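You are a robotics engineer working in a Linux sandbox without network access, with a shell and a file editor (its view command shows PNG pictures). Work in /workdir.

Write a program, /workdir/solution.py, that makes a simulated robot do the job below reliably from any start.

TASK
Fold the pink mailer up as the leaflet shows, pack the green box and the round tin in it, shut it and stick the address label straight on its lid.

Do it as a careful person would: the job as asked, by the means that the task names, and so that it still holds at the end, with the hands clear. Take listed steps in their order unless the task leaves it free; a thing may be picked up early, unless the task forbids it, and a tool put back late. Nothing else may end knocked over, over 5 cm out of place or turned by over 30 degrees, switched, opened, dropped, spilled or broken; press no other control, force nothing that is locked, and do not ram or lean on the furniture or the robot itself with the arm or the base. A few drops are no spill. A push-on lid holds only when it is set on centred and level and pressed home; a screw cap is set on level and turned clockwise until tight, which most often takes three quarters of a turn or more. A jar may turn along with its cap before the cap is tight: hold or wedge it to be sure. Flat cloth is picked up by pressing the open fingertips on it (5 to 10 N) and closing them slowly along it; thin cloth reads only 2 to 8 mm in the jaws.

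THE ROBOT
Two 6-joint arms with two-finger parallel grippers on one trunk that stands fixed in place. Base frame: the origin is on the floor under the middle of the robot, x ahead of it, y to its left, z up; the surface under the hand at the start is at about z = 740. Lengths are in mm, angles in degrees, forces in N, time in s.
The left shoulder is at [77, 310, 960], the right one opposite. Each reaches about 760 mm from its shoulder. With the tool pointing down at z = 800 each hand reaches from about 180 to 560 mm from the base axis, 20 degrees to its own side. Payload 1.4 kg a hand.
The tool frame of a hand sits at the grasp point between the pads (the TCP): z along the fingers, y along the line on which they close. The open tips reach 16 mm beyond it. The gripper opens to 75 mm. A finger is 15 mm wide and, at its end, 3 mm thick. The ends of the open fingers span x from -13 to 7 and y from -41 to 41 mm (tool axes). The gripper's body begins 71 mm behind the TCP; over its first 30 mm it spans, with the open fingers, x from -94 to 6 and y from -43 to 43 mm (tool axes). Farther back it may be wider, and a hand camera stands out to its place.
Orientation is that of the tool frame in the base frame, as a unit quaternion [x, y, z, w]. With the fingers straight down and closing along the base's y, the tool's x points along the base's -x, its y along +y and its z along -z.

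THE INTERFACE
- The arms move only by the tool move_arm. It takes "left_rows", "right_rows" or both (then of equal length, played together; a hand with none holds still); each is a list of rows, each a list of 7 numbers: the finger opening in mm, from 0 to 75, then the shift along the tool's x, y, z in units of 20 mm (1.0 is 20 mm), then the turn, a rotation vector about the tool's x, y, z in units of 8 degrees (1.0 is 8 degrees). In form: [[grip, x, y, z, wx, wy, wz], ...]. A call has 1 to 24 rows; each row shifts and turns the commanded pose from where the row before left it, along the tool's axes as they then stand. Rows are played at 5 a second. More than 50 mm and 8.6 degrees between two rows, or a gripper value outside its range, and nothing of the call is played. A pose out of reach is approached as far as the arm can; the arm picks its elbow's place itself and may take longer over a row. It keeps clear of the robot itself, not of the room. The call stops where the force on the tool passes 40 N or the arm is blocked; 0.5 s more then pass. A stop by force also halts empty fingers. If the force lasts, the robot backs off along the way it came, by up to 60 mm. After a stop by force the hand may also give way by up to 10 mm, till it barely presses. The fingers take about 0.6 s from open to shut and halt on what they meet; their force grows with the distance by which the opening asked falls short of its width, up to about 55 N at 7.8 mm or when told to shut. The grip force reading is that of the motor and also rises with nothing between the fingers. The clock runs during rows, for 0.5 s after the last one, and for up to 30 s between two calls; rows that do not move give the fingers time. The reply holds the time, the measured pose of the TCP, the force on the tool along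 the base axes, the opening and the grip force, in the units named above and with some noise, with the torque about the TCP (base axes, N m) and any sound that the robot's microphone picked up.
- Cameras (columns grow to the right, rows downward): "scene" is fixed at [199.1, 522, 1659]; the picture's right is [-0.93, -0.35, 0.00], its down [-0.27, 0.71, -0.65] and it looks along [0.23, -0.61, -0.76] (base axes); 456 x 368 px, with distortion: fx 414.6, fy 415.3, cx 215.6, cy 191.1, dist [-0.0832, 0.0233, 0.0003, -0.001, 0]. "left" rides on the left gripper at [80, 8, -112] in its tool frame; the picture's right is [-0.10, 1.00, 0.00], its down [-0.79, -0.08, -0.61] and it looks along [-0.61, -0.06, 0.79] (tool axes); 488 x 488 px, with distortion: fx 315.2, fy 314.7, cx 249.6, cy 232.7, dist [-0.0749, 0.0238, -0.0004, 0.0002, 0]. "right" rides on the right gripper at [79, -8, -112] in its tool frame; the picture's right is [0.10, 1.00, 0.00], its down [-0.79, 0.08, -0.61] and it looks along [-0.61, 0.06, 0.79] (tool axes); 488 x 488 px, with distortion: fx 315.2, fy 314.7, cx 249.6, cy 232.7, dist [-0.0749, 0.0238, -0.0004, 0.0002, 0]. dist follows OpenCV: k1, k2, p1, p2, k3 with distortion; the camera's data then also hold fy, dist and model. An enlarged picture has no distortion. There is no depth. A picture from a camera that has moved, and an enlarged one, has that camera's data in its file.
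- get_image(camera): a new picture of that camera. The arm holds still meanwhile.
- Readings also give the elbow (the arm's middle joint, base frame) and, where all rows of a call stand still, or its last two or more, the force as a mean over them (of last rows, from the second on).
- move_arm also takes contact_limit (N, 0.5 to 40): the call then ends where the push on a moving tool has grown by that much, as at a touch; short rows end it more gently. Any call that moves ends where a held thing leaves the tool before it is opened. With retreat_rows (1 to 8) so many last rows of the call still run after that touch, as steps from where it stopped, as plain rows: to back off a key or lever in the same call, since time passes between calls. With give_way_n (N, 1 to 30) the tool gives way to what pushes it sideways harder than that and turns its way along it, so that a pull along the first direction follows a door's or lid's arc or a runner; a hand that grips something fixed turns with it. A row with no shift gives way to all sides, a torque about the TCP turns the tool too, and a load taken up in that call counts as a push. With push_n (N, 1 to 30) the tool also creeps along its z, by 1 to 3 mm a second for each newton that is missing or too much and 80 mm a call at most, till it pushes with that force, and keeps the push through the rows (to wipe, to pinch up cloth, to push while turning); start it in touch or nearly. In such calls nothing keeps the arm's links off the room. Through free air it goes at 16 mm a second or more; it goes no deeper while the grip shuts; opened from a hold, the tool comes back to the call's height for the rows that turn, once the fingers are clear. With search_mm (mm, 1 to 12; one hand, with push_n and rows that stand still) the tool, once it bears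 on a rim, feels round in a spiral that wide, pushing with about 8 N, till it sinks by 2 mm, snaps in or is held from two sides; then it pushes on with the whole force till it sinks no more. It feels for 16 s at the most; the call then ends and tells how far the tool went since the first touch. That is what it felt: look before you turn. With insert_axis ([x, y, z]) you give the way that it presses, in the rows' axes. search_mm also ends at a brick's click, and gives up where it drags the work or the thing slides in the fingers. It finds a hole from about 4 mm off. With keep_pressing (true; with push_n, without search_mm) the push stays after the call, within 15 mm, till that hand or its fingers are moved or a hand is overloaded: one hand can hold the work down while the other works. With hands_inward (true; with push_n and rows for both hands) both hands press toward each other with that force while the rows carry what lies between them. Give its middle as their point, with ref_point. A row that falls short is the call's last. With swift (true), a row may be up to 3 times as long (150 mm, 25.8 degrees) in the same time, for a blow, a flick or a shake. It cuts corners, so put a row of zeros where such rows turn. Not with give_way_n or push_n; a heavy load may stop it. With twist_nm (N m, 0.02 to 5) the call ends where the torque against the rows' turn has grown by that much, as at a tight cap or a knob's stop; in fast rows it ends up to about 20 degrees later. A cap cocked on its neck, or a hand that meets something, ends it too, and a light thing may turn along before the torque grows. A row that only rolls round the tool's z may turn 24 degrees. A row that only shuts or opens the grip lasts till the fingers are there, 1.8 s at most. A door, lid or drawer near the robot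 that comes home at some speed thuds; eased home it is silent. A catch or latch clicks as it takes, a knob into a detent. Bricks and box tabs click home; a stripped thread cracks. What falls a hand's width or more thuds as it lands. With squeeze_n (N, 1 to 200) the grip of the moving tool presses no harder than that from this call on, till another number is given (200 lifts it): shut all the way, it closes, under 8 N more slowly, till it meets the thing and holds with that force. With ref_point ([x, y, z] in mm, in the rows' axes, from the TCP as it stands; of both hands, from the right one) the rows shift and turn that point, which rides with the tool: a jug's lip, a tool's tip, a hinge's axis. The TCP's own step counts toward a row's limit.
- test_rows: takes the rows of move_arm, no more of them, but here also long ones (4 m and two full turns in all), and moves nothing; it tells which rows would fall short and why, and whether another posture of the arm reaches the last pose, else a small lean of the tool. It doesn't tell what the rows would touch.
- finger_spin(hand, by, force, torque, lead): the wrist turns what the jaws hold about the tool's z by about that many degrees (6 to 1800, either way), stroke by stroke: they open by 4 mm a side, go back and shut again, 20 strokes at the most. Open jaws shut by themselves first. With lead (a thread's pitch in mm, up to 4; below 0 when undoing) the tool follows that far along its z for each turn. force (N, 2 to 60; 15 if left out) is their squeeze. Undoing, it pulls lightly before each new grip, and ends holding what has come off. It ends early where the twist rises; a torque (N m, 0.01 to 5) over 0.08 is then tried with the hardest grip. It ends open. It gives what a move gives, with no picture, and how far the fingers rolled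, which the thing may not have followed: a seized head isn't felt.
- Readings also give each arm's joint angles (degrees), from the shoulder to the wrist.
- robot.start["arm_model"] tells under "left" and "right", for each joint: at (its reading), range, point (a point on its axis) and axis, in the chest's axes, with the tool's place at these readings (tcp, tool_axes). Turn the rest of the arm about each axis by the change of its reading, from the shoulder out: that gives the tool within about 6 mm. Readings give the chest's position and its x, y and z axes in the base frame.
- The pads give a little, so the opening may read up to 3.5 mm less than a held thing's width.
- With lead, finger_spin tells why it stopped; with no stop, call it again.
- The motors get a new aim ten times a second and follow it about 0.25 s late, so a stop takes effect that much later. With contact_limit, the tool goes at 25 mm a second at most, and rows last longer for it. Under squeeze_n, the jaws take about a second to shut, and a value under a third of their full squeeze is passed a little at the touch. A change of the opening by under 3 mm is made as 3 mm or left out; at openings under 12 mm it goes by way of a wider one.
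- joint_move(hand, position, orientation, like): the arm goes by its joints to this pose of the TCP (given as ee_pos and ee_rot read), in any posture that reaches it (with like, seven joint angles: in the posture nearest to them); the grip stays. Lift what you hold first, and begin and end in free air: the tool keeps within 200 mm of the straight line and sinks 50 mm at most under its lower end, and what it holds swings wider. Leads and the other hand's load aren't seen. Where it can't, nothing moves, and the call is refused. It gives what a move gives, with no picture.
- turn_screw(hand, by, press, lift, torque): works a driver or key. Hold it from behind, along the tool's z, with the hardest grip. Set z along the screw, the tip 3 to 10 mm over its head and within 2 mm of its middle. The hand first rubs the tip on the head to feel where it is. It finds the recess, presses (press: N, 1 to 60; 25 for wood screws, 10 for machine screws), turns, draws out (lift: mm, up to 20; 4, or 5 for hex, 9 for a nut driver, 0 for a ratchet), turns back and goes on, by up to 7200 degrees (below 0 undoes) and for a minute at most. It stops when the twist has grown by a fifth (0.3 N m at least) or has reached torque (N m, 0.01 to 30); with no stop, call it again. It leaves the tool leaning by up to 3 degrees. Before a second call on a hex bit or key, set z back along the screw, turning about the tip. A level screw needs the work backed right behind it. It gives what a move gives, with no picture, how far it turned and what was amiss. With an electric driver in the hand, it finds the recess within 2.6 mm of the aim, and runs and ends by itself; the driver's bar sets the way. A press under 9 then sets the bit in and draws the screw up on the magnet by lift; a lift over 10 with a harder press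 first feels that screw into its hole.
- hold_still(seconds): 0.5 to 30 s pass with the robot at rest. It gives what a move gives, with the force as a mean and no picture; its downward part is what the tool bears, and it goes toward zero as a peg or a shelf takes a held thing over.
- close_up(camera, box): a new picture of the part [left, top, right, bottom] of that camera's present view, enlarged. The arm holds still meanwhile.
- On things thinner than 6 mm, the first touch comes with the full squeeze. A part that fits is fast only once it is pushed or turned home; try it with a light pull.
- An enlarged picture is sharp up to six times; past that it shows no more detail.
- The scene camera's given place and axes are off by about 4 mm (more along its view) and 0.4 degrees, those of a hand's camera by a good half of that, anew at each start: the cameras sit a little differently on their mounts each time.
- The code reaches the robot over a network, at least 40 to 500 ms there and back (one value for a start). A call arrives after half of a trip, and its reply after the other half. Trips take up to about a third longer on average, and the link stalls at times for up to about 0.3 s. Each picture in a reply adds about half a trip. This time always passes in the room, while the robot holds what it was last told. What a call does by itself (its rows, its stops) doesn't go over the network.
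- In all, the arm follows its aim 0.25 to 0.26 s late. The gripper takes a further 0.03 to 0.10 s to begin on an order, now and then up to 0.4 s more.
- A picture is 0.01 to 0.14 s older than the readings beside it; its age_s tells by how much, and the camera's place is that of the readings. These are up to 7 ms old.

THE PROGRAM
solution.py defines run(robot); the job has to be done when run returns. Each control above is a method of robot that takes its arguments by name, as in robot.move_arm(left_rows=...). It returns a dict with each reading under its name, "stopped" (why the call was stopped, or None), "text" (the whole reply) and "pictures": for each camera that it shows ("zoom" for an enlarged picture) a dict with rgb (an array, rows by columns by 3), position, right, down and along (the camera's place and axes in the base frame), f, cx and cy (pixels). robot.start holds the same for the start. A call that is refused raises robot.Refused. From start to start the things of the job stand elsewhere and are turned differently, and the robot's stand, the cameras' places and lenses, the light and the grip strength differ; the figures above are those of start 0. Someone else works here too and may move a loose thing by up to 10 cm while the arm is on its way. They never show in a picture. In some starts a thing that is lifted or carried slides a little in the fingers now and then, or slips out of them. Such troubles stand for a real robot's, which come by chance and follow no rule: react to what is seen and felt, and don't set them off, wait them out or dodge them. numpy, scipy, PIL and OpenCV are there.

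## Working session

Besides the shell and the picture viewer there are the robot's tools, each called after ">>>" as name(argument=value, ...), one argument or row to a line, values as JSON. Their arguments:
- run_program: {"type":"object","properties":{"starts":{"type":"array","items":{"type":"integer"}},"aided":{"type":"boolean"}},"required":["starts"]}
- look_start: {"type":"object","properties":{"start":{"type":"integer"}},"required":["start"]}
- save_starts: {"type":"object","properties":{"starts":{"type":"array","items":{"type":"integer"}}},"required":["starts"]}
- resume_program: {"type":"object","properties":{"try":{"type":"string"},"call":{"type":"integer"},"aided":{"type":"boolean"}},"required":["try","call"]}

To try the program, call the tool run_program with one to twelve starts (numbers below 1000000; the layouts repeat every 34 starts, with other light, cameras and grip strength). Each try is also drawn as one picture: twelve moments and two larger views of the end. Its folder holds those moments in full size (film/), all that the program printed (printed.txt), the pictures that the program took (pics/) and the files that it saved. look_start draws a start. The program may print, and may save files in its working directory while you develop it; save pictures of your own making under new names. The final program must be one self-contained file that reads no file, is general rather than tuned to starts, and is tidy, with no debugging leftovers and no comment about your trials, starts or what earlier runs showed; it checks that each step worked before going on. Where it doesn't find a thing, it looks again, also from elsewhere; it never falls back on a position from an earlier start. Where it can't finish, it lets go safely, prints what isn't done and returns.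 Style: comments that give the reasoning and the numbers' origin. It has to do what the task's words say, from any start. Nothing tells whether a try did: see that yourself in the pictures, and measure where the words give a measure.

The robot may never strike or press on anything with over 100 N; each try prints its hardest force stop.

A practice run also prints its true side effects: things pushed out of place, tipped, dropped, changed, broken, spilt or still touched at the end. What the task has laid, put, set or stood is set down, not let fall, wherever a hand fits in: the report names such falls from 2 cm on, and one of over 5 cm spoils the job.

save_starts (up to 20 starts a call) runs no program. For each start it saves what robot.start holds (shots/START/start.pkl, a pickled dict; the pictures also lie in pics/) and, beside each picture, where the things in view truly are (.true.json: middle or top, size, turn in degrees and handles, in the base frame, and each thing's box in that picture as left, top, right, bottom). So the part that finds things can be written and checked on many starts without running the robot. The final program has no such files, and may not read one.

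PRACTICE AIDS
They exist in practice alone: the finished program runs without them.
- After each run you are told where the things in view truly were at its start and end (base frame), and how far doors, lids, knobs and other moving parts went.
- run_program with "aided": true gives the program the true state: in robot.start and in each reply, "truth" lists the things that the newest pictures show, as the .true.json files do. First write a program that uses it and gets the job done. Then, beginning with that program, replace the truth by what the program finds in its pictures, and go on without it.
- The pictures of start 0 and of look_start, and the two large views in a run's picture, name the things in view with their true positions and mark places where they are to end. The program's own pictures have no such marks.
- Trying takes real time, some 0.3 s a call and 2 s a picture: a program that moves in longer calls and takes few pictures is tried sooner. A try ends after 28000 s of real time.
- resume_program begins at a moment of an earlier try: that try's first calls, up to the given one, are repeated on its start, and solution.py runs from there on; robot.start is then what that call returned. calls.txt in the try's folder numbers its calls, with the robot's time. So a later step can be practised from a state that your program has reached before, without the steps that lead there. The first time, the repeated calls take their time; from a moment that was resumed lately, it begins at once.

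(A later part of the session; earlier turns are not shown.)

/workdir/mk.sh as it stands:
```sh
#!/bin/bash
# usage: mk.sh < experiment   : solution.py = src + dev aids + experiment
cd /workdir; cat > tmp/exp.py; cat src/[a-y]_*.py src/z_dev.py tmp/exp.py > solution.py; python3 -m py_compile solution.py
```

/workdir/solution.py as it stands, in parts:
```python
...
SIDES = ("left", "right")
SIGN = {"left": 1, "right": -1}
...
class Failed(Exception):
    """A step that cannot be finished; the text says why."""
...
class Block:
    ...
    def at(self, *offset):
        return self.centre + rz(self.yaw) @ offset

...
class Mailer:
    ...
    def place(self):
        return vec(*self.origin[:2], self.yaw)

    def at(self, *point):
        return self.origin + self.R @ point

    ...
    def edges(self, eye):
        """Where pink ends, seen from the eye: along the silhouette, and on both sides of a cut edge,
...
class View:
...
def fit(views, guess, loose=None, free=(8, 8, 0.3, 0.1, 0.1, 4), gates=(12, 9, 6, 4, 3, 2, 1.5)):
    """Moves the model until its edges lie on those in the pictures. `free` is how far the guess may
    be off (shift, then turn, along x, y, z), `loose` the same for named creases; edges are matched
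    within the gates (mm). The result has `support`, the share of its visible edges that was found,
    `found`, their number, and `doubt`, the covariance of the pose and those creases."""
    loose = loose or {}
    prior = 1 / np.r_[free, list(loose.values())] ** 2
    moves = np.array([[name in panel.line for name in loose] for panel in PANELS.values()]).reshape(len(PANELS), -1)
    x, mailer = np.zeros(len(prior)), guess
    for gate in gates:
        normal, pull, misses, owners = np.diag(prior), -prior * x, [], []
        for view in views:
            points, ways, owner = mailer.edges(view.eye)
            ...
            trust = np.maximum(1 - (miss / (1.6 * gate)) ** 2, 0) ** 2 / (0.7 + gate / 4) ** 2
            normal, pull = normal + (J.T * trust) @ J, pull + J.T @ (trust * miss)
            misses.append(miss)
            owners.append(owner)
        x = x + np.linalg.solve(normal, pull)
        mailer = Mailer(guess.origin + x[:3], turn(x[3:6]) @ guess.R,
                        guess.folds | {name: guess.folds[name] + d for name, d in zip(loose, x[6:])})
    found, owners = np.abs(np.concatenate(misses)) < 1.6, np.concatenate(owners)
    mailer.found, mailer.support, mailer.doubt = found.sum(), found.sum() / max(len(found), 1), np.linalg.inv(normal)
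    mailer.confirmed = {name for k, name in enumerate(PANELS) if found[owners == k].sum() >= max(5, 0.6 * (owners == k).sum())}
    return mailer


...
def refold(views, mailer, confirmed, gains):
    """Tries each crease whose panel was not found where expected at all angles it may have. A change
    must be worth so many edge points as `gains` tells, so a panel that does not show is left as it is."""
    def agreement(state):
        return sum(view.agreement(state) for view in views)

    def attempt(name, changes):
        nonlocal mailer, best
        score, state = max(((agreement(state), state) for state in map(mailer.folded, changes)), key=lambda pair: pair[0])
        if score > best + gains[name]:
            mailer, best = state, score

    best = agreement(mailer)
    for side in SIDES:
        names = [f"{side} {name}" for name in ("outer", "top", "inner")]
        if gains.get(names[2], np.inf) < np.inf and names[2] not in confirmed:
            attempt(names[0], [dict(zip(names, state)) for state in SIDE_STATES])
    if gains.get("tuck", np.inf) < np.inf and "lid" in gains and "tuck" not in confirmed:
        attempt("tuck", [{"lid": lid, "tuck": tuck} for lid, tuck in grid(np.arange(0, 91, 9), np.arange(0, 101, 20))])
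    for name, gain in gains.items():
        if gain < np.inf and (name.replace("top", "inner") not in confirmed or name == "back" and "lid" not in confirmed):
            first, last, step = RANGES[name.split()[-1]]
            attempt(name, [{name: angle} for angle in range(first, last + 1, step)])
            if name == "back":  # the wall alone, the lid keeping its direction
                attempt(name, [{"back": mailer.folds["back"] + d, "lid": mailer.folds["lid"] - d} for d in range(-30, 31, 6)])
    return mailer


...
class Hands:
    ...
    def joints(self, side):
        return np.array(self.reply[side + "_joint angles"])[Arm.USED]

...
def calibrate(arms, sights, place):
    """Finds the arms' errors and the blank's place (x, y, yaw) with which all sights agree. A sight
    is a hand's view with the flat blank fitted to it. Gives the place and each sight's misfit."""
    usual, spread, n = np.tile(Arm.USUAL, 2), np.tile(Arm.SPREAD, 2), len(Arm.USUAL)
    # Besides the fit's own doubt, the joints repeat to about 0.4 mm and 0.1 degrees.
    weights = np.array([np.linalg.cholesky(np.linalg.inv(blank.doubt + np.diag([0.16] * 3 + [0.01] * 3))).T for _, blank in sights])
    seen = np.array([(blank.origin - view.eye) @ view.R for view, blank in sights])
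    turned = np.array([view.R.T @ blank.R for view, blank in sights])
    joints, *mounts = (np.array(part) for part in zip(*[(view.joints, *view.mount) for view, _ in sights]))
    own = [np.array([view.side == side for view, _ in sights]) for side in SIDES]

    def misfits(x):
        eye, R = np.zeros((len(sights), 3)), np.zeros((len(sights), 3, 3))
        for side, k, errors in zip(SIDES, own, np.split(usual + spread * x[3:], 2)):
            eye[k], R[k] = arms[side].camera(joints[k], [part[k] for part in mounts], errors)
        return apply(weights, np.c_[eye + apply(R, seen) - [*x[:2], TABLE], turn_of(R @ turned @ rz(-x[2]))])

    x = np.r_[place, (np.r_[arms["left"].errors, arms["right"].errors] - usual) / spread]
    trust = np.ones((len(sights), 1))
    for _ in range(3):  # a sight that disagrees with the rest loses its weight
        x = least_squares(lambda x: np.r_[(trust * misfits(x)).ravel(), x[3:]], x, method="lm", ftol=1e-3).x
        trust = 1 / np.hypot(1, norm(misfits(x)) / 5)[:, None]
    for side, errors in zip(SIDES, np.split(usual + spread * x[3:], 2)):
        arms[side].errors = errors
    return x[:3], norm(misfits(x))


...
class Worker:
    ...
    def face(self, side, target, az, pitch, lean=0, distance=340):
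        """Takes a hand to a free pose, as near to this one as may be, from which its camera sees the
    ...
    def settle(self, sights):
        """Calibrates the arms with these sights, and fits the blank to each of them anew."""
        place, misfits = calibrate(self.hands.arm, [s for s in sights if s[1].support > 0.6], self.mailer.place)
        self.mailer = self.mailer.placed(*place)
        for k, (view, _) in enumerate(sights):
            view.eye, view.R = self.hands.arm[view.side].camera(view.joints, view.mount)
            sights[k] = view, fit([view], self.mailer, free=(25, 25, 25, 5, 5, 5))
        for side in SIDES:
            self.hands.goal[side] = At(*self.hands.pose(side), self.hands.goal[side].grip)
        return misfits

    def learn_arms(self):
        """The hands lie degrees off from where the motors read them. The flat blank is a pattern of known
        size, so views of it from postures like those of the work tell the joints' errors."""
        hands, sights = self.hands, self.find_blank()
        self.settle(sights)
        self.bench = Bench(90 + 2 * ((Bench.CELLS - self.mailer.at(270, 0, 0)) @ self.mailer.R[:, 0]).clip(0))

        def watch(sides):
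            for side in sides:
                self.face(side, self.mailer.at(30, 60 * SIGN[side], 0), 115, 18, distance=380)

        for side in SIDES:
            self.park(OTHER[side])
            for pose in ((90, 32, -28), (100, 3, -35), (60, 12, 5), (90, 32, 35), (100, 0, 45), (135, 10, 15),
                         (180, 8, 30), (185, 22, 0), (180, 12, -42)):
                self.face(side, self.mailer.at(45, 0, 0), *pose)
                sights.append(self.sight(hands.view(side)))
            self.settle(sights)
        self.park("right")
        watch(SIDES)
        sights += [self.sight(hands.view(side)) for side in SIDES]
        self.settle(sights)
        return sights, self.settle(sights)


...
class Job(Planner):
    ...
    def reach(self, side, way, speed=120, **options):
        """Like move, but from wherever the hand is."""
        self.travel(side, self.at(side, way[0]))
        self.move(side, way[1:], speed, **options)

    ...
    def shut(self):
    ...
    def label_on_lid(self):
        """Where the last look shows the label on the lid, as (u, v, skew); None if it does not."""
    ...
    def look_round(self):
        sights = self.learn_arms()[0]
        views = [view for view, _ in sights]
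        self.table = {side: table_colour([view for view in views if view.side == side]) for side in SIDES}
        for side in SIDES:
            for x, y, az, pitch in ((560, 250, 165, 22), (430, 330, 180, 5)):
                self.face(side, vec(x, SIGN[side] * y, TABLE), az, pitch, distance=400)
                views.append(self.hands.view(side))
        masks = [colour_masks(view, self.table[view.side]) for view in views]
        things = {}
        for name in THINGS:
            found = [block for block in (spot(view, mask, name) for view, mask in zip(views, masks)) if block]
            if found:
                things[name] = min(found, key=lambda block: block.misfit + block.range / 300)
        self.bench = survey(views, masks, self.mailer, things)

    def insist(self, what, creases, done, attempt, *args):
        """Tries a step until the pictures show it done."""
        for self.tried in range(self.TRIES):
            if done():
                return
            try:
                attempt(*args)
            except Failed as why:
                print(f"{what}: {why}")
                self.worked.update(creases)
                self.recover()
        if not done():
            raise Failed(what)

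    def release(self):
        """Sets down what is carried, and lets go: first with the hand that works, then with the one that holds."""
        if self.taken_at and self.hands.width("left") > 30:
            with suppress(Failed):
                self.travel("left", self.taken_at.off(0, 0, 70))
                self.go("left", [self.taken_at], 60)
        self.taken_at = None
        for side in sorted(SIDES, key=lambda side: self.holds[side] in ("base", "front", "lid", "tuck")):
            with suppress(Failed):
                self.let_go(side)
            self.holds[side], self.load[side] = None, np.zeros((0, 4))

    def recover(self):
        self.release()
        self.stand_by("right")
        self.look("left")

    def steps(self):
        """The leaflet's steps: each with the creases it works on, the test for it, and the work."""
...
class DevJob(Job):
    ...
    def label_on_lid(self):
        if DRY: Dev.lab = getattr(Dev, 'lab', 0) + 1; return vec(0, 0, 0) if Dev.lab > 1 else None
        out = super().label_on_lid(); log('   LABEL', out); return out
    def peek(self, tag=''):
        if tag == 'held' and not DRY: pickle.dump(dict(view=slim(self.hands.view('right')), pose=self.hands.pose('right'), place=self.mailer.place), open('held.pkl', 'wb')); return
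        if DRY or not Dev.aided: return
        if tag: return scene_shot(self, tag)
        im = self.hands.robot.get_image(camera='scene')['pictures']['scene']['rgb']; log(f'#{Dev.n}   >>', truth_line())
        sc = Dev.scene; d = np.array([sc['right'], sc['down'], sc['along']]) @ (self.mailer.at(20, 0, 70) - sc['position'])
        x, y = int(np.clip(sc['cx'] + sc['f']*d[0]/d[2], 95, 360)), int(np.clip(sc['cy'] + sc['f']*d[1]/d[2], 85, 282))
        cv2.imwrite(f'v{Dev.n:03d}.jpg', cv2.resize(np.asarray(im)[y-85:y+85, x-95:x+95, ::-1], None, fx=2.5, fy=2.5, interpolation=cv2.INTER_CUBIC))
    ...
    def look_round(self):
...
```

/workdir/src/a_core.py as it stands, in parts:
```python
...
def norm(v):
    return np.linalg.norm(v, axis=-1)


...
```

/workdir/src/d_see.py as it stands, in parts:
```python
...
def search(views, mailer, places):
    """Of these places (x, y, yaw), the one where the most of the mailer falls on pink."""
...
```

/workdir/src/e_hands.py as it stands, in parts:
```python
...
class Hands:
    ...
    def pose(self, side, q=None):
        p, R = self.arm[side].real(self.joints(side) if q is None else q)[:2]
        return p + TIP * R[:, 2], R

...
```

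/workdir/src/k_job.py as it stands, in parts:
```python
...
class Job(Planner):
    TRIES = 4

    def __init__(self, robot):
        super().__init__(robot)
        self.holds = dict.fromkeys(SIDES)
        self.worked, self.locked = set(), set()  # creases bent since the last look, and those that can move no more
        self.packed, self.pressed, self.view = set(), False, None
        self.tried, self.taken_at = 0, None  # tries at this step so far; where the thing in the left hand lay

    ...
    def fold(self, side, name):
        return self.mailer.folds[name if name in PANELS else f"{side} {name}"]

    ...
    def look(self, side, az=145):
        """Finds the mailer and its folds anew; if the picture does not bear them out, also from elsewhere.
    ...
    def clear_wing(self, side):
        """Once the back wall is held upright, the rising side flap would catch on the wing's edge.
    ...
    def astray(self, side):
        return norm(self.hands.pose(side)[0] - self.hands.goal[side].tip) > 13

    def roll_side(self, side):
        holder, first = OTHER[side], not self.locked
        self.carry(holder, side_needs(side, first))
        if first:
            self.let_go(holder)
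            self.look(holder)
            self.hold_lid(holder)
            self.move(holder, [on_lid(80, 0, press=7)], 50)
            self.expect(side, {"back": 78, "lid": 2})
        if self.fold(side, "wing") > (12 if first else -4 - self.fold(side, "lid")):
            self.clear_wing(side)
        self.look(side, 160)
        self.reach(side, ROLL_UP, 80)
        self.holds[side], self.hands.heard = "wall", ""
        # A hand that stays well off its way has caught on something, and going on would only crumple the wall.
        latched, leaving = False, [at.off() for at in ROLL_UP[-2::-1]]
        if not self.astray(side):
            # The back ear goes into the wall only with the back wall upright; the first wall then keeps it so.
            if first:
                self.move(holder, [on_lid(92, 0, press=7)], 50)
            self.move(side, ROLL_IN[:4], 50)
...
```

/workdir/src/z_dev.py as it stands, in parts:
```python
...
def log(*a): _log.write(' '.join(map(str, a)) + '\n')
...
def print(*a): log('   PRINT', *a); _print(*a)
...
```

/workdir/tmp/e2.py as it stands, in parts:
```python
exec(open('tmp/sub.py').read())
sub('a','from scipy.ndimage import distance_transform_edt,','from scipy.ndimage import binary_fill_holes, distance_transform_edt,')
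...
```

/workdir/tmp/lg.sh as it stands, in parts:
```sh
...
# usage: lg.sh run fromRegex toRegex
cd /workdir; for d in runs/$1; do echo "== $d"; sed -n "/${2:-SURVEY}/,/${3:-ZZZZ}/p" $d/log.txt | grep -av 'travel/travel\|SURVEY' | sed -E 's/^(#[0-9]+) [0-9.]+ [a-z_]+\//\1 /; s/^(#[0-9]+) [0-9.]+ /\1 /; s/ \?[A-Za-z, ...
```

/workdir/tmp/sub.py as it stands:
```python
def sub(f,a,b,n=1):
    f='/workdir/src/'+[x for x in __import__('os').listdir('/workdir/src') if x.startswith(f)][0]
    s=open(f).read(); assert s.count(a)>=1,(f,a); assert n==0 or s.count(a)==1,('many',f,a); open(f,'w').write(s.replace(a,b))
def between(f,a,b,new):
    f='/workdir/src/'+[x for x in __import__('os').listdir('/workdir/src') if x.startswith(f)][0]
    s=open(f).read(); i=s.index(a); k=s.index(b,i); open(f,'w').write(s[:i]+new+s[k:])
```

```bash
cd /workdir; for n in 386 381; do echo == $n; sed -n '/===== ck5/,/===== ck6/p' runs/109_start$n/log.txt | grep "LOOK r\|roll_side R\(15\|9\|4\|5\) " | sed -e 's/ r \[[^]]*\]//' -e 's/_run_code\///' -e 's/roll_side\///' -e 's/  */ /g' | cut -c1-170; done; echo; sed -n '/===== ck14/,/===== ck15/p' runs/109_start381/log.txt | sed -e 's/ r \[[^]]*\]//' -e 's/_run_code\///' -e 's/  */ /g' | cut -c1-150 | head -24;  sed -n '/===== ck4/,/===== ck5/p' runs/109_start381/log.txt | grep "LOOK\|bend_side R" | sed -e 's/ r \[[^]]*\]//' -e 's/_run_code\///' -e 's/  */ /g' | cut -c1-170
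```

```text
== 386
#242 LOOK r sup 0.77 err [1. 3. 0.] {} moved [-1. 0. 0.] true [342.5 218.2 14.4] tilt 0 F=88 B=79 lid=1 tuck=1 Lfe=93 Lbe=93 Lw=5 Rbe=93 Rw=-1 ?Rfe,Ro,Rt,Ri | 0.7s
#244 377.3 roll_side R15 at [-23.9 -70.9 68.5] d [-3.9 -0.1 4.3] F [-2.8 -6.4 3. ] w 47.2 
#246 380.9 roll_side R9 at [-18.2 -73.5 30.9] d [ 1.8 0.5 16.9] F [-1. 0.1 4.4] w 32.0 
#247 382.5 roll_side R5 at [-20. -69.7 103.9] d [ 0. -0.4 1.3] F [5.5 4.6 0.5] w 43.7 
#253 LOOK r sup 0.78 err [2. 3. 1.] {Rt: -15, Ri: 20} moved [-4. -0. -0.] true [339.5 221.2 14.4] tilt 0 lid=1 tuck=1 Lfe=93 Lbe=93 Lw=9 Rt=51 Ri=18 Rw=-1 ?F,B,Rfe,Rbe,Ro
#270 LOOK r sup 0.81 err [2. 2. 1.] {} moved [-1. -0. -1.] true [344.6 224.2 14.4] tilt 0 F=87 B=78 lid=2 tuck=1 Lfe=93 Lbe=93 Lw=5 Rbe=89 Rw=-1 ?Rfe,Ro,Rt,Ri | 0.7s
#272 416.9 roll_side R15 at [-22.7 -70.5 65.2] d [-2.7 0.3 1. ] F [-1.5 -4.7 -0.3] w 47.6 
#274 420.8 roll_side R9 at [-15.8 -74.7 25.3] d [ 4.2 -0.7 11.3] F [6.6 5.6 2.3] w 31.2 
#275 422.2 roll_side R4 at [-16.1 -85.8 25. ] d [ 0.9 -0.8 9. ] F [-8.7 -8.4 2.3] w 8.6 g 48 
#282 434.0 roll_side R5 at [-26.1 -88.2 85.9] d [-3.1 -3.2 -4.1] F [-5. -6.4 -1.8] w 25.7 
#287 LOOK r sup 0.84 err [-1. 2. 1.] {} moved [-1. -2. -1.] true [345.6 224.1 14.4] tilt 0 B=89 lid=1 tuck=1 Lfe=93 Lbe=93 Lw=9 Rt=82 Rw=-1 ?F,Rfe,Rbe,Ro,Ri | 0.2s
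== 381
#336 LOOK r sup 0.82 err [1. 1. 1.] {} moved [-4. -2. -0.] true [399.7 155.9 7.2] tilt 0 F=86 B=79 tuck=1 Lfe=91 Lbe=86 Lw=1 Rw=12 ?Rfe,Rbe,Ro,Rt,Ri | 0.7s
#338 524.8 roll_side R15 at [-20.8 -67.6 70.1] d [-0.8 3.2 6. ] F [-2.7 -3.8 0.5] w 47.3 
#340 528.5 roll_side R9 at [-15.8 -72.3 26.9] d [ 4.2 1.7 12.9] F [3. 3.7 2.5] w 31.7 
#341 530.1 roll_side R5 at [-21.7 -71.3 103.8] d [-1.7 -1.9 1.3] F [ 0.2 0.5 -1.9] w 43.9 
#347 LOOK r sup 0.73 err [0. 3. 1.] {Rt: -14, Ri: 20} moved [-4. 1. 0.] true [396.7 158. 8.2] tilt 0 B=81 lid=1 tuck=1 Lfe=91 Lbe=86 Lw=1 Rt=50 Ri=21 Rw=9 ?F,Li,Rfe,Rbe,R
#364 LOOK r sup 0.82 err [1. 1. 1.] {} moved [-3. 0. -1.] true [400.8 160.9 9.2] tilt 0 F=86 B=79 lid=1 tuck=1 Lfe=91 Lbe=86 Lw=1 Rw=9 ?Rfe,Rbe,Ro,Rt,Ri | 0.9s
#366 571.0 roll_side R15 at [-22.6 -68.4 64.7] d [-2.6 2.4 0.5] F [-2.2 -3.1 0. ] w 47.8 
#368 574.7 roll_side R9 at [-16.1 -73.4 26.3] d [ 3.9 0.6 12.3] F [-0.5 0.5 4.1] w 30.5 
#369 576.3 roll_side R4 at [-16.8 -82.2 27.5] d [ 0.2 2.8 11.5] F [-8.2 -6.6 3.3] w 8.4 g 51 
#373 584.5 roll_side R9 at [-22.3 -83.6 90. ] d [ 0.7 1.4 -0. ] F [ 6. 4.9 -0.9] w 26.4 
#377 LOOK r sup 0.85 err [-1. 2. 1.] {} moved [-1. 1. 0.] true [400.8 162.9 10.2] tilt 0 B=89 lid=1 tuck=1 Lfe=91 Lbe=86 Lw=1 Rt=82 Rw=7 ?F,Rfe,Rbe,Ro,Ri | 0.2s

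#544 850.4 ===== ck14 @542 laying the label on
 LABEL None
 PLAN [384.5 21.2 -7.8] -> [384.5 21.2 -7.8] cost 4 () 0.0s
#545 854.5 travel/travel R8 at [ -39.4 -255.2 162.6] d [0.1 1.4 2.8] F [4. 3.4 2.3] 
#546 856.2 travel/travel R5 at [ -67.9 -282.4 233.5] d [0.7 0.2 1.2] F [-1.1 1.5 -2. ] 
#547 FIND label [ 367.2 -235.1 815.3] -7.5 0.77 true [ 365.1 -235.6 -7.8 815. ]
#548 858.4 travel/travel R7 at [ -48.7 -259.8 99.7] d [-2.1 -3.3 -0.6] F [ 0.6 -0.1 3.8] w 30.0 
#549 860.0 lay_label R5 at [ -9.4 -256.7 76.9] d [ 1.1 -0.4 -0.4] F [-1. -0.1 1.1] w 30.0 
 ! stopped in row 2 (right hand): the force on the tool passed its limit at 40 N (the readings are from after the stop); the commanded pose is now the
#550 861.1 lay_label R3 at [ -8.2 -257.3 85.4] d [ 2.4 -0.9 7.1] F [-0.9 -1.2 2.2] w 0.0 stopped in row 2 (right hand): the force on the tool passed i
 PRINT laying the label on: stopped in row 2 (right hand): the force on the tool passed its limit at 40 N (the readings are from after the stop); the 
#551 862.7 travel/travel L5 at [-97. 80.6 240.1] d [-0.5 -1. 3.9] F [ 1.1 0.3 -0.6] 
#554 LOOK l sup 0.88 err [ 2. -1. 0.] {} moved [-2. -2. -0.] true [382.7 19.1 -7.8] tilt 0 F=89 B=91 lid=91 tuck=88 Lfe=90 Lo=90 Lt=83 Li=96 Lw=89 Ro=
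 LABEL None
 PLAN [384.9 18.5 -7.6] -> [384.9 18.5 -7.6] cost 3 () 0.0s
#555 865.6 travel/travel L5 at [-65.2 244.2 157.1] d [-1.4 1.6 -2.7] F [ 1.2 -0.4 1.3] 
#556 867.8 travel/travel R8 at [ -68.3 -280. 229.1] d [ 1.3 0.9 -3.2] F [-3.2 -0.3 -4. ] 
#558 FIND label [ 367.4 -234.1 815.3] -7.5 0.93 true [ 365.1 -234.6 -7.8 815. ]
#559 871.1 travel/travel R8 at [ -47.4 -256.3 99.1] d [ 0.4 -3.5 -1.2] F [ 0.7 -0.2 1.9] w 29.8 
#560 872.7 lay_label R5 at [ -11.2 -252.6 76.8] d [ 0.6 0.2 -0.5] F [-3.1 1.2 2.7] w 29.8 
#561 874.1 lay_label R3 at [ -8.8 -249.8 84.9] d [2.9 3. 6.6] F [-1.3 0.3 1. ] w 0.0 
#562 876.4 lay_label R8 at [ -29.3 -253.5 145.3] d [-0.5 -0.7 0. ] F [ 2. 0.3 -2.1] w 0.0 
#563 878.4 travel/travel R6 at [-34.3 0.7 143.8] d [-1.3 0.7 0.3] F [-0.3 1.7 1.6] w 0.0 
#564 879.9 lay_label R4 at [-21.4 -1.8 107.2] d [-1.4 -1.8 -1.3] F [-1.3 0.5 0.9] w 0.0 
#272 LOOK l sup 0.85 err [1. 0. 0.] {} moved [-1. -1. -1.] true [404.6 79.8 -23.8] tilt 0 F=86 tuck=1 Lfe=91 Lbe=86 Lw=1 Rfe=89 Rbe=92 Rw=12 ?B,lid,Lo,Lt,Li | 0.3s
#282 LOOK l sup 0.86 err [2. 1. 0.] {} moved [-1. -0. -0.] true [404.6 79.8 -23.8] tilt 0 F=86 tuck=1 Lfe=91 Lw=1 Rfe=89 Rbe=92 Rw=12 ?B,lid,Lbe,Lo,Lt,Li | 0.3s
#296 LOOK l sup 0.87 err [ 1. -0. 0.] {} moved [-2. -1. -0.] true [404.6 79.8 -23.8] tilt 0 F=86 tuck=1 Lfe=91 Lw=1 Rfe=89 Rbe=92 Rw=12 ?B,lid,Lbe,Lo,Lt,Li | 0.4s
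#307 LOOK r sup 0.87 err [-1. 1. 0.] {} moved [ 4. -0. 0.] true [401.7 157.9 7.2] tilt 0 F=88 B=68 lid=-1 Lfe=91 Lbe=86 Lw=1 Rfe=89 Rbe=92 ?tuck,Ro,Rt,Ri,Rw | 0.8s
#309 481.1 bend_side R3 at [ -29.8 -209. 31.5] d [-3.8 -0.2 -0.4] F [-1.4 -0.6 3.5] w 56.4 
#311 483.5 bend_side R4 at [ -23.7 -172.6 27.1] d [ 2.3 -1.8 -0.8] F [ 0.1 -1.8 1.6] w 56.4 
#313 487.5 bend_side R8 at [ -20.7 -119.3 62.7] d [ 5.3 -0.3 4.3] F [-1. -2.4 0.7] w 41.5 
#314 488.9 bend_side R1 at [ -21.5 -131.3 48.1] d [6.5 0. 3.7] F [ 0.5 -1. 2. ] w 13.7 
#316 494.1 bend_side R15 at [-24.9 -84. 67.4] d [3.1 4.3 5.2] F [-3.8 -7.7 1.8] w 2.4 g 32 
#317 496.5 bend_side R8 at [ -52.2 -140.3 117.6] d [ 0.2 0.6 -0.3] F [ 1.3 1.7 -1.2] w 30.0 
#322 LOOK r sup 0.82 err [1. 4. 0.] {} moved [ 1. -1. -0.] true [401.7 157.9 7.2] tilt 0 F=88 B=68 lid=-1 Lfe=91 Lbe=86 Lw=1 Rfe=89 Rbe=92 Ro=43 ?tuck,Rt,Ri,Rw | 2.0s
```

```bash
cd /workdir; cat > tmp/e3.py <<'E'
exec(open('tmp/sub.py').read())
sub('k','''        if self.fold(side, "wing") > (12 if first else -4 - self.fold(side, "lid")):
            self.clear_wing(side)
        self.look(side, 160)
''','''        # A wing that stands in by 10 degrees is already in the flap's way.
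        for again in (False, True):
            if self.fold(side, "wing") > (5 if first else -4 - self.fold(side, "lid")):
                self.clear_wing(side)
            elif again:
                break
            self.look(side, 160)
''')
sub('k','''        return norm(self.hands.pose(side)[0] - self.hands.goal[side].tip) > 13
''','''        """Height counts half, for the springy flap bears the hand up even where all goes well."""
        return norm((self.hands.pose(side)[0] - self.hands.goal[side].tip) * [1, 1, 0.5]) > 12
''')
sub('k','TRIES = 4','TRIES = 5')
E
python3 tmp/e3.py; for n in 372 381; do echo == $n; sed -n '/===== ck0/,/===== ck1/p' runs/109_start$n/log.txt | grep "LOOK\|pinch_up [LR]\(10\|9\|11\|6\|3\) \|>>\|PRINT\|FIND" | sed -e 's/_run_code\///' -e 's/lift_lid\///' -e 's/  */ /g' -e 's/ ?[A-Za-z,]*//' -e 's/ at \[[^]]*\]//' | cut -c1-135 | head -42; done
```

```text
== 372
#59 FIND green box [395.3 130.2 749. ] 17.5 0.65 true [ 392.5 132.3 -163.6 749. ]
#67 LOOK l sup 0.91 err [ 0. -0. 0.] {} moved [0. 0. 0.] true [ 285.8 -118.5 16.4] tilt 0 | 0.4s
#69 FIND green box [313.3 280.6 749. ] -14.8 0.79 true [310.2 282.2 164.4 749. ]
#72 LOOK r sup 0.92 err [-0. 1. 0.] {} moved [-0. 0. -0.] true [ 285.8 -118.5 16.4] tilt 0 | 0.4s
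#78 104.3 pinch_up R10 d [-1. 0.7 -0.4] r [-0.6 -0.1 -0.4] F [-1.1 1.4 21.8] 
#79 106.2 pinch_up R3 d [ 0.4 0.6 -0.1] r [-0.7 -0.3 -0.2] F [ 0.1 0.5 21.7] w 64.1 
#80 108.1 pinch_up R6 d [ 3.3 2.1 -2. ] r [ 0.3 -1. 0.1] F [ 3.2 2. 15. ] w 55.2 
#81 >> [ 282.8 -117.5 16.4] tilt 0
#85 LOOK r sup 0.91 err [ 1. -1. -1.] {} moved [-3. 0. -0.] true [ 282.8 -117.5 16.4] tilt 0 | 0.3s
#89 120.7 pinch_up R10 d [-1.7 -0.1 0.6] r [0.2 0.4 0.2] F [ 1.4 0.2 21.7] 
#90 122.2 pinch_up R3 d [-2.2 0.2 0.6] r [0.3 0.5 0.2] F [ 0.5 1.3 19.5] w 63.8 
#91 124.2 pinch_up R6 d [ 0.8 -0.4 -1.8] r [ 0.1 -0.2 0.4] F [ 4.1 2.2 15.6] w 55.4 
#92 >> [ 279.8 -117.5 15.4] tilt 0
#96 LOOK r sup 0.92 err [ 2. -1. -0.] {} moved [-5. 1. -0.] true [ 278.8 -117.5 15.4] tilt 0 | 0.4s
#100 136.8 pinch_up R10 d [-1.7 -0.2 0.9] r [-0.4 0.1 -0.2] F [-4.4 0.8 21.1] 
#101 138.3 pinch_up R3 d [ 3.2 -1.4 -0. ] r [-1. -1. 0.3] F [-2. 0.9 20.1] w 62.2 
#102 140.2 pinch_up R6 d [ 5.9 -0. -2.5] r [-0.2 -1. 0.6] F [ 4.3 0.2 13.9] w 56.0 
#103 >> [ 279.8 -117.5 15.4] tilt 0 B=9 Rbe=14
#107 LOOK r sup 0.91 err [ 1. -0. -1.] {} moved [-2. 1. 0.] true [ 278.8 -117.5 15.4] tilt 0 | 0.3s
#111 152.9 pinch_up R10 d [-0.4 1.6 0.9] r [0.1 0.1 0.2] F [ 2.6 -0.8 22.1] 
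#112 154.4 pinch_up R3 d [-2.1 1.6 1.1] r [0.1 0.7 0.1] F [ 0.7 0. 21.6] w 63.8 
#113 156.3 pinch_up R6 d [ 0.2 1.9 -1.4] r [0. 0. 0.4] F [ 2.6 0.2 14.3] w 55.4 
#114 >> [ 275.8 -116.4 14.4] tilt 0
#118 LOOK r sup 0.92 err [ 2. -1. -0.] {} moved [-4. 1. -0.] true [ 275.8 -116.4 14.4] tilt 0 | 0.4s
#122 169.3 pinch_up R10 d [-1.8 0.3 2.2] r [-0.7 0.4 -0.2] F [-4. 1.2 22.7] 
#123 170.8 pinch_up R3 d [ 3.4 -1.3 0.8] r [-1.1 -0.6 0.1] F [-2.8 2. 19.9] w 61.3 
#124 172.7 pinch_up R6 d [ 4.6 0.3 -3.1] r [ 0.1 -0.9 0.2] F [ 4.1 2. 12.5] w 54.9 
#125 >> [ 275.8 -116.4 14.4] tilt 0
#129 LOOK r sup 0.93 err [ 2. -1. -1.] {} moved [-3. 1. 0.] true [ 274.8 -116.4 14.4] tilt 0 | 0.5s
 PRINT raising the back wall: the blank's edge slips out of the jaws
#135 LOOK l sup 0.87 err [ 1. -1. -1.] {} moved [-2. 1. 1.] true [ 274.8 -116.4 14.4] tilt 0 | 0.5s
#137 FIND green box [313.4 280.4 749. ] -14.9 0.66 true [310.2 282.2 164.4 749. ]
#145 LOOK l sup 0.93 err [-0. -1. -0.] {} moved [-1. 1. 1.] true [ 274.8 -116.4 14.4] tilt 0 | 0.3s
#147 FIND green box [538.7 249.7 749. ] -15.5 0.89 true [535.8 251.8 164.4 749. ]
#150 LOOK r sup 0.93 err [ 1. -1. -0.] {} moved [0. 1. 0.] true [ 274.8 -116.4 14.4] tilt 0 | 0.3s
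#156 224.4 pinch_up R10 d [-2.1 -1.2 0.3] r [-0.3 -0.3 -0.1] F [ 2.6 1.5 20.5] 
#157 225.9 pinch_up R3 d [-0.8 -0.9 0.7] r [-0.3 -0.6 0.1] F [ 1.6 0.1 19.8] w 63.6 
#158 227.7 pinch_up R6 d [ 2.5 -0.6 -1.8] r [ 0.2 -1.4 0.4] F [ 1.6 1. 15.6] w 55.2 
#159 >> [ 271.8 -116.4 13.4] tilt 0 Rt=1
#163 LOOK r sup 0.91 err [ 2. -0. -0.] {} moved [-5. 1. -1.] true [ 270.8 -116.4 13.4] tilt 0 Rt=1 | 0.4s
#167 240.3 pinch_up R10 d [-2. 0.3 0.2] r [-0.1 0.9 0.2] F [-0.2 0.6 23.2] 
#168 241.9 pinch_up R3 d [-1.5 -0.2 0.4] r [-0.3 0.7 0.1] F [ 3.7 0.7 22.1] w 65.0 
== 381
#59 FIND tin [390.9 243.9 748.5] 80.3 0.67 true [393. 243. -42.8 748. ]
#67 LOOK l sup 0.91 err [ 1. -0. -0.] {} moved [0. 0. 0.] true [248.9 98.1 0.2] tilt 0 | 0.4s
#69 FIND tin [370.3 298.6 748.5] -23.0 0.74 true [372.7 296.3 29.2 748. ]
#71 FIND tin [371. 298.6 748.5] -23.1 0.82 true [372.7 296.3 29.2 748. ]
#79 LOOK l sup 0.92 err [ 1. -0. -0.] {} moved [-1. 0. 0.] true [248.9 98.1 0.2] tilt 0 | 0.4s
#83 FIND tin [344.5 322.8 748.5] 66.8 0.77 true [348.1 321.7 -51.8 749. ]
#86 LOOK l sup 0.91 err [ 0. -1. -0.] {} moved [-1. 0. 0.] true [248.9 98.1 0.2] tilt 0 | 0.2s
#92 111.8 pinch_up L10 d [ 0. -0.4 4. ] r [ 0.5 -0.2 0.2] F [-5.2 1.1 24.9] 
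#93 113.2 pinch_up L3 d [ 1.7 -0.4 4.2] r [ 0.3 -0.3 0.2] F [ 0.4 0.7 24.2] w 64.3 
#94 115.0 pinch_up L6 d [ 4.3 -1.3 1.2] r [ 0.1 -0.9 -0.1] F [ 1.2 -0.3 15.7] w 55.4 
#95 >> [247.9 97.1 0.2] tilt 0
#99 LOOK l sup 0.93 err [ 1. -0. 0.] {} moved [-1. -0. 0.] true [247.9 97.1 0.2] tilt 0 | 0.3s
#103 126.7 pinch_up L10 d [-1.4 -0.7 4.5] r [-0. 0.4 -0.1] F [ 0.7 1.2 24.2] 
#104 128.1 pinch_up L3 d [-2. -1.9 4.4] r [-0.1 0.5 -0.3] F [ 1.4 -0.6 25.3] w 63.4 
#105 129.9 pinch_up L6 d [ 4. -1.7 1.5] r [-0.2 -0.8 0. ] F [ 1.6 0.3 18. ] w 55.2 
#106 >> [243.8 94.1 0.2] tilt 0
#110 LOOK l sup 0.93 err [0. 1. 1.] {} moved [-5. -3. -0.] true [243.8 94.1 0.2] tilt 0 | 0.4s
#114 141.9 pinch_up L10 d [ 0.2 -0.7 4.7] r [ 0.7 -0.5 0.1] F [-4.8 -1.3 24.7] 
#115 143.3 pinch_up L3 d [3.5 0.6 4. ] r [ 0.7 -1.1 -0. ] F [-2.6 -1. 23.4] w 62.6 
#116 145.2 pinch_up L6 d [ 6. -0.2 0.8] r [ 0.1 -1.2 -0.5] F [ 2. 0.5 16.3] w 56.4 
#117 >> [243.8 94.1 0.2] tilt 0 B=9 Lbe=14
#121 LOOK l sup 0.93 err [0. 0. 1.] {} moved [-0. -1. -1.] true [243.8 94.1 0.2] tilt 0 | 0.4s
#125 157.2 pinch_up L10 d [-0.8 -1. 5.3] r [-0.3 0.5 -0.2] F [ 1.3 -0.4 24.7] 
#126 158.6 pinch_up L3 d [-1.8 -1.8 5.3] r [-0.5 0.7 -0.1] F [ 0.4 0.2 25.2] w 64.3 
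#127 160.4 pinch_up L6 d [ 2.2 -1.8 2.4] r [-0.2 -0.5 -0.6] F [ 3.7 -1. 18.5] w 57.1 
#128 >> [240.8 92.2 0.2] tilt 0 B=12 Lbe=16
#135 >> [244.8 92.1 3.2] tilt 0 B=11 lid=3 Lfe=1 Lbe=5 Lo=1 Lt=1 Li=1 Rw=29
#137 >> [244.8 92.1 3.2] tilt 0 B=68 lid=8 Lfe=1 Lbe=5 Lo=1 Lt=1 Rw=16
#148 LOOK l sup 0.84 err [1. 0. 0.] {Lbe: -5} moved [0. 4. 1.] true [386.2 53.1 -5.8] tilt 3 B=56 lid=9 Lbe=5 Rw=5 | 0.7s
#149 >> [386.2 53.1 -5.8] tilt 3 B=56 lid=9 Lbe=5 Rw=5
#155 >> [382.2 52.2 -7.8] tilt 0 lid=1 Lfe=1 Lbe=-6
#163 LOOK r sup 0.88 err [0. 2. 1.] {} moved [-5. -1. -2.] true [382.2 52.2 -7.8] tilt 0 F=1 B=76 Lfe=1 Lbe=-1 | 0.6s
```

```bash
cd /workdir; python3 - <<'E'
import re,glob
rows=[]
for r in sorted(glob.glob('/workdir/runs/10[0-9]_*'))+sorted(glob.glob('/workdir/runs/09[5-9]_*')):
    try: L=open(r+'/log.txt').read().split('\n')
    except: continue
    k=0
    for i,l in enumerate(L):
        m=re.search(r'pinch_up [LR]6 .* d \[([^]]*)\] r \[([^]]*)\].* w ([\d.]+)',l)
        if m and '>>' in L[i+1]:
            b=re.search(r' B=(\d+)',L[i+1]); unk=re.search(r'[?,]B\b',L[i+1])
            acc='lift_lid' in L[i+2] and 'let_go' not in L[i+2] and 'pinch_up' not in L[i+2]
            w0=re.search(r' w ([\d.]+)',L[i-1])
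            rows.append((float(m[3]),b[1] if b else ('?' if unk else '0'),acc,k%5,r[-3:],w0 and w0[1])); k+=1
print(' '.join(f"{w}:{b}{'+' if a else '-'}" for w,b,a,k,r,w0 in sorted(rows)))
from collections import Counter
print(sorted(Counter((k,b not in '0?' and int(b)>=8) for w,b,a,k,r,w0 in rows).items()))
by={}
for w,b,a,k,r,w0 in rows: by.setdefault(r,[]).append(f'{b}({w0})')
print({r:' '.join(v) for r,v in by.items() if len(v)>1})
E
```

```text
54.9:0- 54.9:0- 55.0:0- 55.0:0- 55.1:0- 55.1:0- 55.1:0- 55.2:0- 55.2:0- 55.2:0- 55.2:0- 55.2:0- 55.2:0- 55.2:0- 55.2:0- 55.3:0- 55.3:0- 55.3:0- 55.4:0- 55.4:0- 55.4:0- 55.4:0- 55.4:0- 55.4:0- 55.4:0- 55.4:0- 55.4:0- 55.4:0- 55.5:0- 55.5:0- 55.5:0- 55.6:0- 55.6:0- 55.7:0- 55.8:0- 55.9:0- 55.9:0- 56.0:0- 56.0:0- 56.0:10- 56.0:10+ 56.0:11+ 56.0:3- 56.0:8+ 56.0:9- 56.1:0- 56.1:10+ 56.1:10+ 56.2:0- 56.2:10+ 56.2:10+ 56.2:11+ 56.2:11+ 56.3:10+ 56.3:10+ 56.3:10+ 56.3:11+ 56.3:12+ 56.4:10+ 56.4:11+ 56.4:11+ 56.4:11+ 56.4:9- 56.5:11+ 56.5:11+ 56.6:10+ 56.6:10+ 56.6:11+ 56.6:11+ 56.6:8+ 56.7:10+ 56.8:10+ 56.8:10+ 56.8:11+ 56.8:11+ 56.8:11+ 56.8:11+ 56.8:11+ 56.8:11+ 56.8:12+ 56.9:10+ 56.9:11+ 56.9:11+ 56.9:11+ 56.9:11+ 56.9:12+ 57.0:0- 57.0:0- 57.0:10+ 57.0:10+ 57.0:11+ 57.0:11+ 57.0:11+ 57.0:11+ 57.0:11+ 57.0:11+ 57.0:12+ 57.0:13+ 57.1:0- 57.1:0- 57.1:10+ 57.1:11+ 57.1:12+ 57.1:12+ 57.2:10+ 57.2:11+ 57.2:12+ 57.2:9+ 57.3:11+ 57.3:11+ 57.3:11+ 57.3:8+ 57.4:0- 57.4:0- 57.4:0- 57.4:11+ 57.4:11+ 57.5:11+ 57.6:11+ 57.6:12+ 57.7:0- 57.7:0- 57.7:0- 57.7:0- 57.7:0- 57.7:0- 57.8:0- 57.8:0- 57.8:9+ 58.0:9+ 58.1:0- 58.1:0- 58.1:10+ 58.3:12+ 58.6:12+ 58.6:12+ 58.7:12+ 60.3:11+
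[((0, False), 23), ((0, True), 58), ((1, False), 17), ((1, True), 7), ((2, False), 9), ((2, True), 8), ((3, False), 9), ((3, True), 2), ((4, False), 1), ((4, True), 4)]
{'243': '0(61.9) 8(63.3)', '248': '0(64.4) 0(61.4) 0(64.4) 9(61.1)', '265': '0(61.7) 0(62.3) 11(63.9)', '268': '0(64.4) 0(62.3) 11(64.2)', '271': '0(63.2) 0(62.3) 0(63.5) 0(62.1) 11(63.8)', '303': '10(64.4) 12(63.3)', '308': '0(63.4) 0(62.3) 10(63.7)', '336': '0(64.5) 0(64.5) 0(63.2) 0(64.0) 9(61.2)', '358': '0(64.7) 12(64.4)', '363': '0(63.4) 0(63.7) 0(63.6) 0(63.5) 8(61.7)', '372': '0(64.1) 0(63.8) 9(62.2) 0(63.8) 0(61.3) 0(63.6) 10(65.0)', '381': '0(64.3) 0(63.4) 9(62.6) 12(64.3)', '137': '0(68.5) 0(67.3) 0(69.2) 0(67.0)', '150': '0(68.8) 0(67.6) 0(69.5) 0(66.9)', '153': '0(69.3) 10(68.3)', '164': '0(67.3) 0(67.0) 0(67.9) 0(66.1)', '167': '0(68.2) 0(67.2) 0(68.9) 0(67.2)', '171': '0(64.4) 0(61.2) 13(65.1)', '172': '0(63.2) 9(63.7)', '184': '0(63.8) 10(63.3)', '196': '0(65.3) 0(61.8) 12(64.8)', '207': '0(64.0) 0(63.2) 0(63.8) 3(61.9) 8(63.8)', '232': '0(63.4) 0(61.9) 12(63.4)'}
```

```bash
cd /workdir; cat > tmp/e4.py <<'E'
exec(open('tmp/sub.py').read())
sub('f','''is a hand's view with the flat blank fitted to it. Gives the place and each sight's misfit."""''','''is a hand's view with the flat blank fitted to it. Gives the place."""''')
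sub('f','return x[:3], norm(misfits(x))','return x[:3]')
sub('i','''        place, misfits = calibrate(self.hands.arm, [s for s in sights if s[1].support > 0.6], self.mailer.place)
''','''        place = calibrate(self.hands.arm, [s for s in sights if s[1].support > 0.6], self.mailer.place)
''')
sub('i','''        return misfits
''','')
sub('i','''        def watch(sides):
            for side in sides:
                self.face(side, self.mailer.at(30, 60 * SIGN[side], 0), 115, 18, distance=380)

''','')
sub('i','''        watch(SIDES)
''','''        for side in SIDES:
            self.face(side, self.mailer.at(30, 60 * SIGN[side], 0), 115, 18, distance=380)
''')
sub('i','''        self.settle(sights)
        return sights, self.settle(sights)''','''        for _ in range(2):  # the second round starts from better fits
            self.settle(sights)
        return [view for view, _ in sights]''')
sub('i','''so views of it from postures like those of the work tell the joints' errors."""''','''so views of it from postures like those of the work tell the joints' errors. Gives the views."""''')
sub('k','''        sights = self.learn_arms()[0]
        views = [view for view, _ in sights]
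''','''        """Calibrates the arms, and maps the bench with the blank and the things on it."""
        views = self.learn_arms()
''')
sub('d','''the share of its visible edges that was found,
    `found`, their number, and `doubt`,''','''the share of its visible edges that was found,
    `confirmed`, the panels that have theirs, and `doubt`,''')
sub('d','''mailer.found, mailer.support, mailer.doubt = found.sum(), found.sum()''','''mailer.support, mailer.doubt = found.sum()''')
between('k','    def insist(self','    def release(self','''    def insist(self, what, creases, done, attempt, *args):
        """Tries a step until the pictures show it done."""
        for self.tried in range(self.TRIES):
            if done():
                return
            try:
                attempt(*args)
            except Failed as why:
                print(f"{what}: {why}")
                self.worked.update(creases)
                self.recover()
            seen = "".join(f", {name} at {self.mailer.folds[name]:.0f} degrees" for name in creases)
            print(f"{self.hands.reply['t']:.0f} s, {what}: {'done' if done() else 'not yet'}{seen}")
        if not done():
            raise Failed(f"{self.TRIES} tries were not enough")

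''')
E
python3 tmp/e4.py; grep -n "\.found\b" src/*.py
cat > src/head.txt <<'E'
"""Folds the pink mailer, packs the green box and the round tin in it, shuts it and labels it.

The hands' cameras fit a hinged model of the blank to its pink edges. That first calibrates the soft
arms, and then tells after every step where the mailer lies and how far each crease is folded; a step
is repeated until the pictures show it done. One hand works while the other holds the mailer, which
is first moved to where both can reach. Forces are dosed by how far a command runs ahead of the joints.

Lengths are in mm, angles in degrees, forces in N.
"""
E
cat > src/tail.txt <<'E'


def run(robot):
    job, what = Job(robot), "finding the mailer"
    try:
        job.look_round()
        for what, *step in job.steps():
            job.insist(what, *step)
    except Exception as why:  # whatever the reason, the hands must let go
        print(f"Not done: {what} ({why!r}), nor the steps after it.")
        job.release()
    else:
        print(f"The mailer is packed and shut. Its label lies {abs(job.label_on_lid()[2]):.0f} degrees off straight.")
E
cat > final.sh <<'E'
#!/bin/bash
cd /workdir; (cat src/head.txt; cat src/[a-y]_*.py | grep -v '^ *self\.peek('; cat src/tail.txt) > solution.py; python3 -m py_compile solution.py; grep -n "peek" solution.py; wc solution.py
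E
chmod +x final.sh; echo "def run(robot): dev_run(robot, tries=3)" | ./mk.sh; cat tmp/dryall.sh; tmp/dryall.sh 9 19 2>&1 | cut -c1-150 | tail -12; python3 -m pyflakes --version; ./final.sh; awk 'length>130' solution.py | wc -l; awk 'length>120' solution.py | wc -l
```

```text
#!/bin/bash
cd /workdir; printf '%s\n' "$@" | xargs -P2 -I{} sh -c 'python3 tmp/fake.py {} > tmp/dry/out{}.txt 2>&1'
for n in "$@"; do grep -a 'PRINT\|! travel\|CHOSE\|Error' tmp/dry/$n/log.txt | awk '!s[$0]++' | head -5 | cut -c1-170 | sed "s/^ */$n: /; s/ \+/ /g"; done; echo "ended: $(for n in "$@"; do grep -ac '=== END' tmp/dry/$n/log.txt; done | grep -c 1) of $#"
9: CHOSE 0 right [404. 12. -35.] cost 2580 rim -41
9: CHOSE 0 right [404. 12. -35.] cost 27 rim 10
9: PRINT 96 s, raising the back wall: done, back at 72 degrees, lid at 0 degrees
9: PRINT 153 s, raising the front wall: done, front at 86 degrees
9: PRINT 204 s, folding the left ears in: done, left back ear at 85 degrees, left front ear at 85 degrees
19: CHOSE 0 right [366. 45.5 0. ] cost 1684 6r:body3 rim -40
19: CHOSE 0 right [366. 45.5 0. ] cost 54 6r:body3 rim 7
19: PRINT 110 s, raising the back wall: done, back at 72 degrees, lid at 0 degrees
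19: PRINT 167 s, raising the front wall: done, front at 86 degrees
19: PRINT 214 s, folding the left ears in: done, left back ear at 85 degrees, left front ear at 85 degrees
ended: 2 of 2
  2265  15786 122205 solution.py
33
64
python3.13: No module named pyflakes
```

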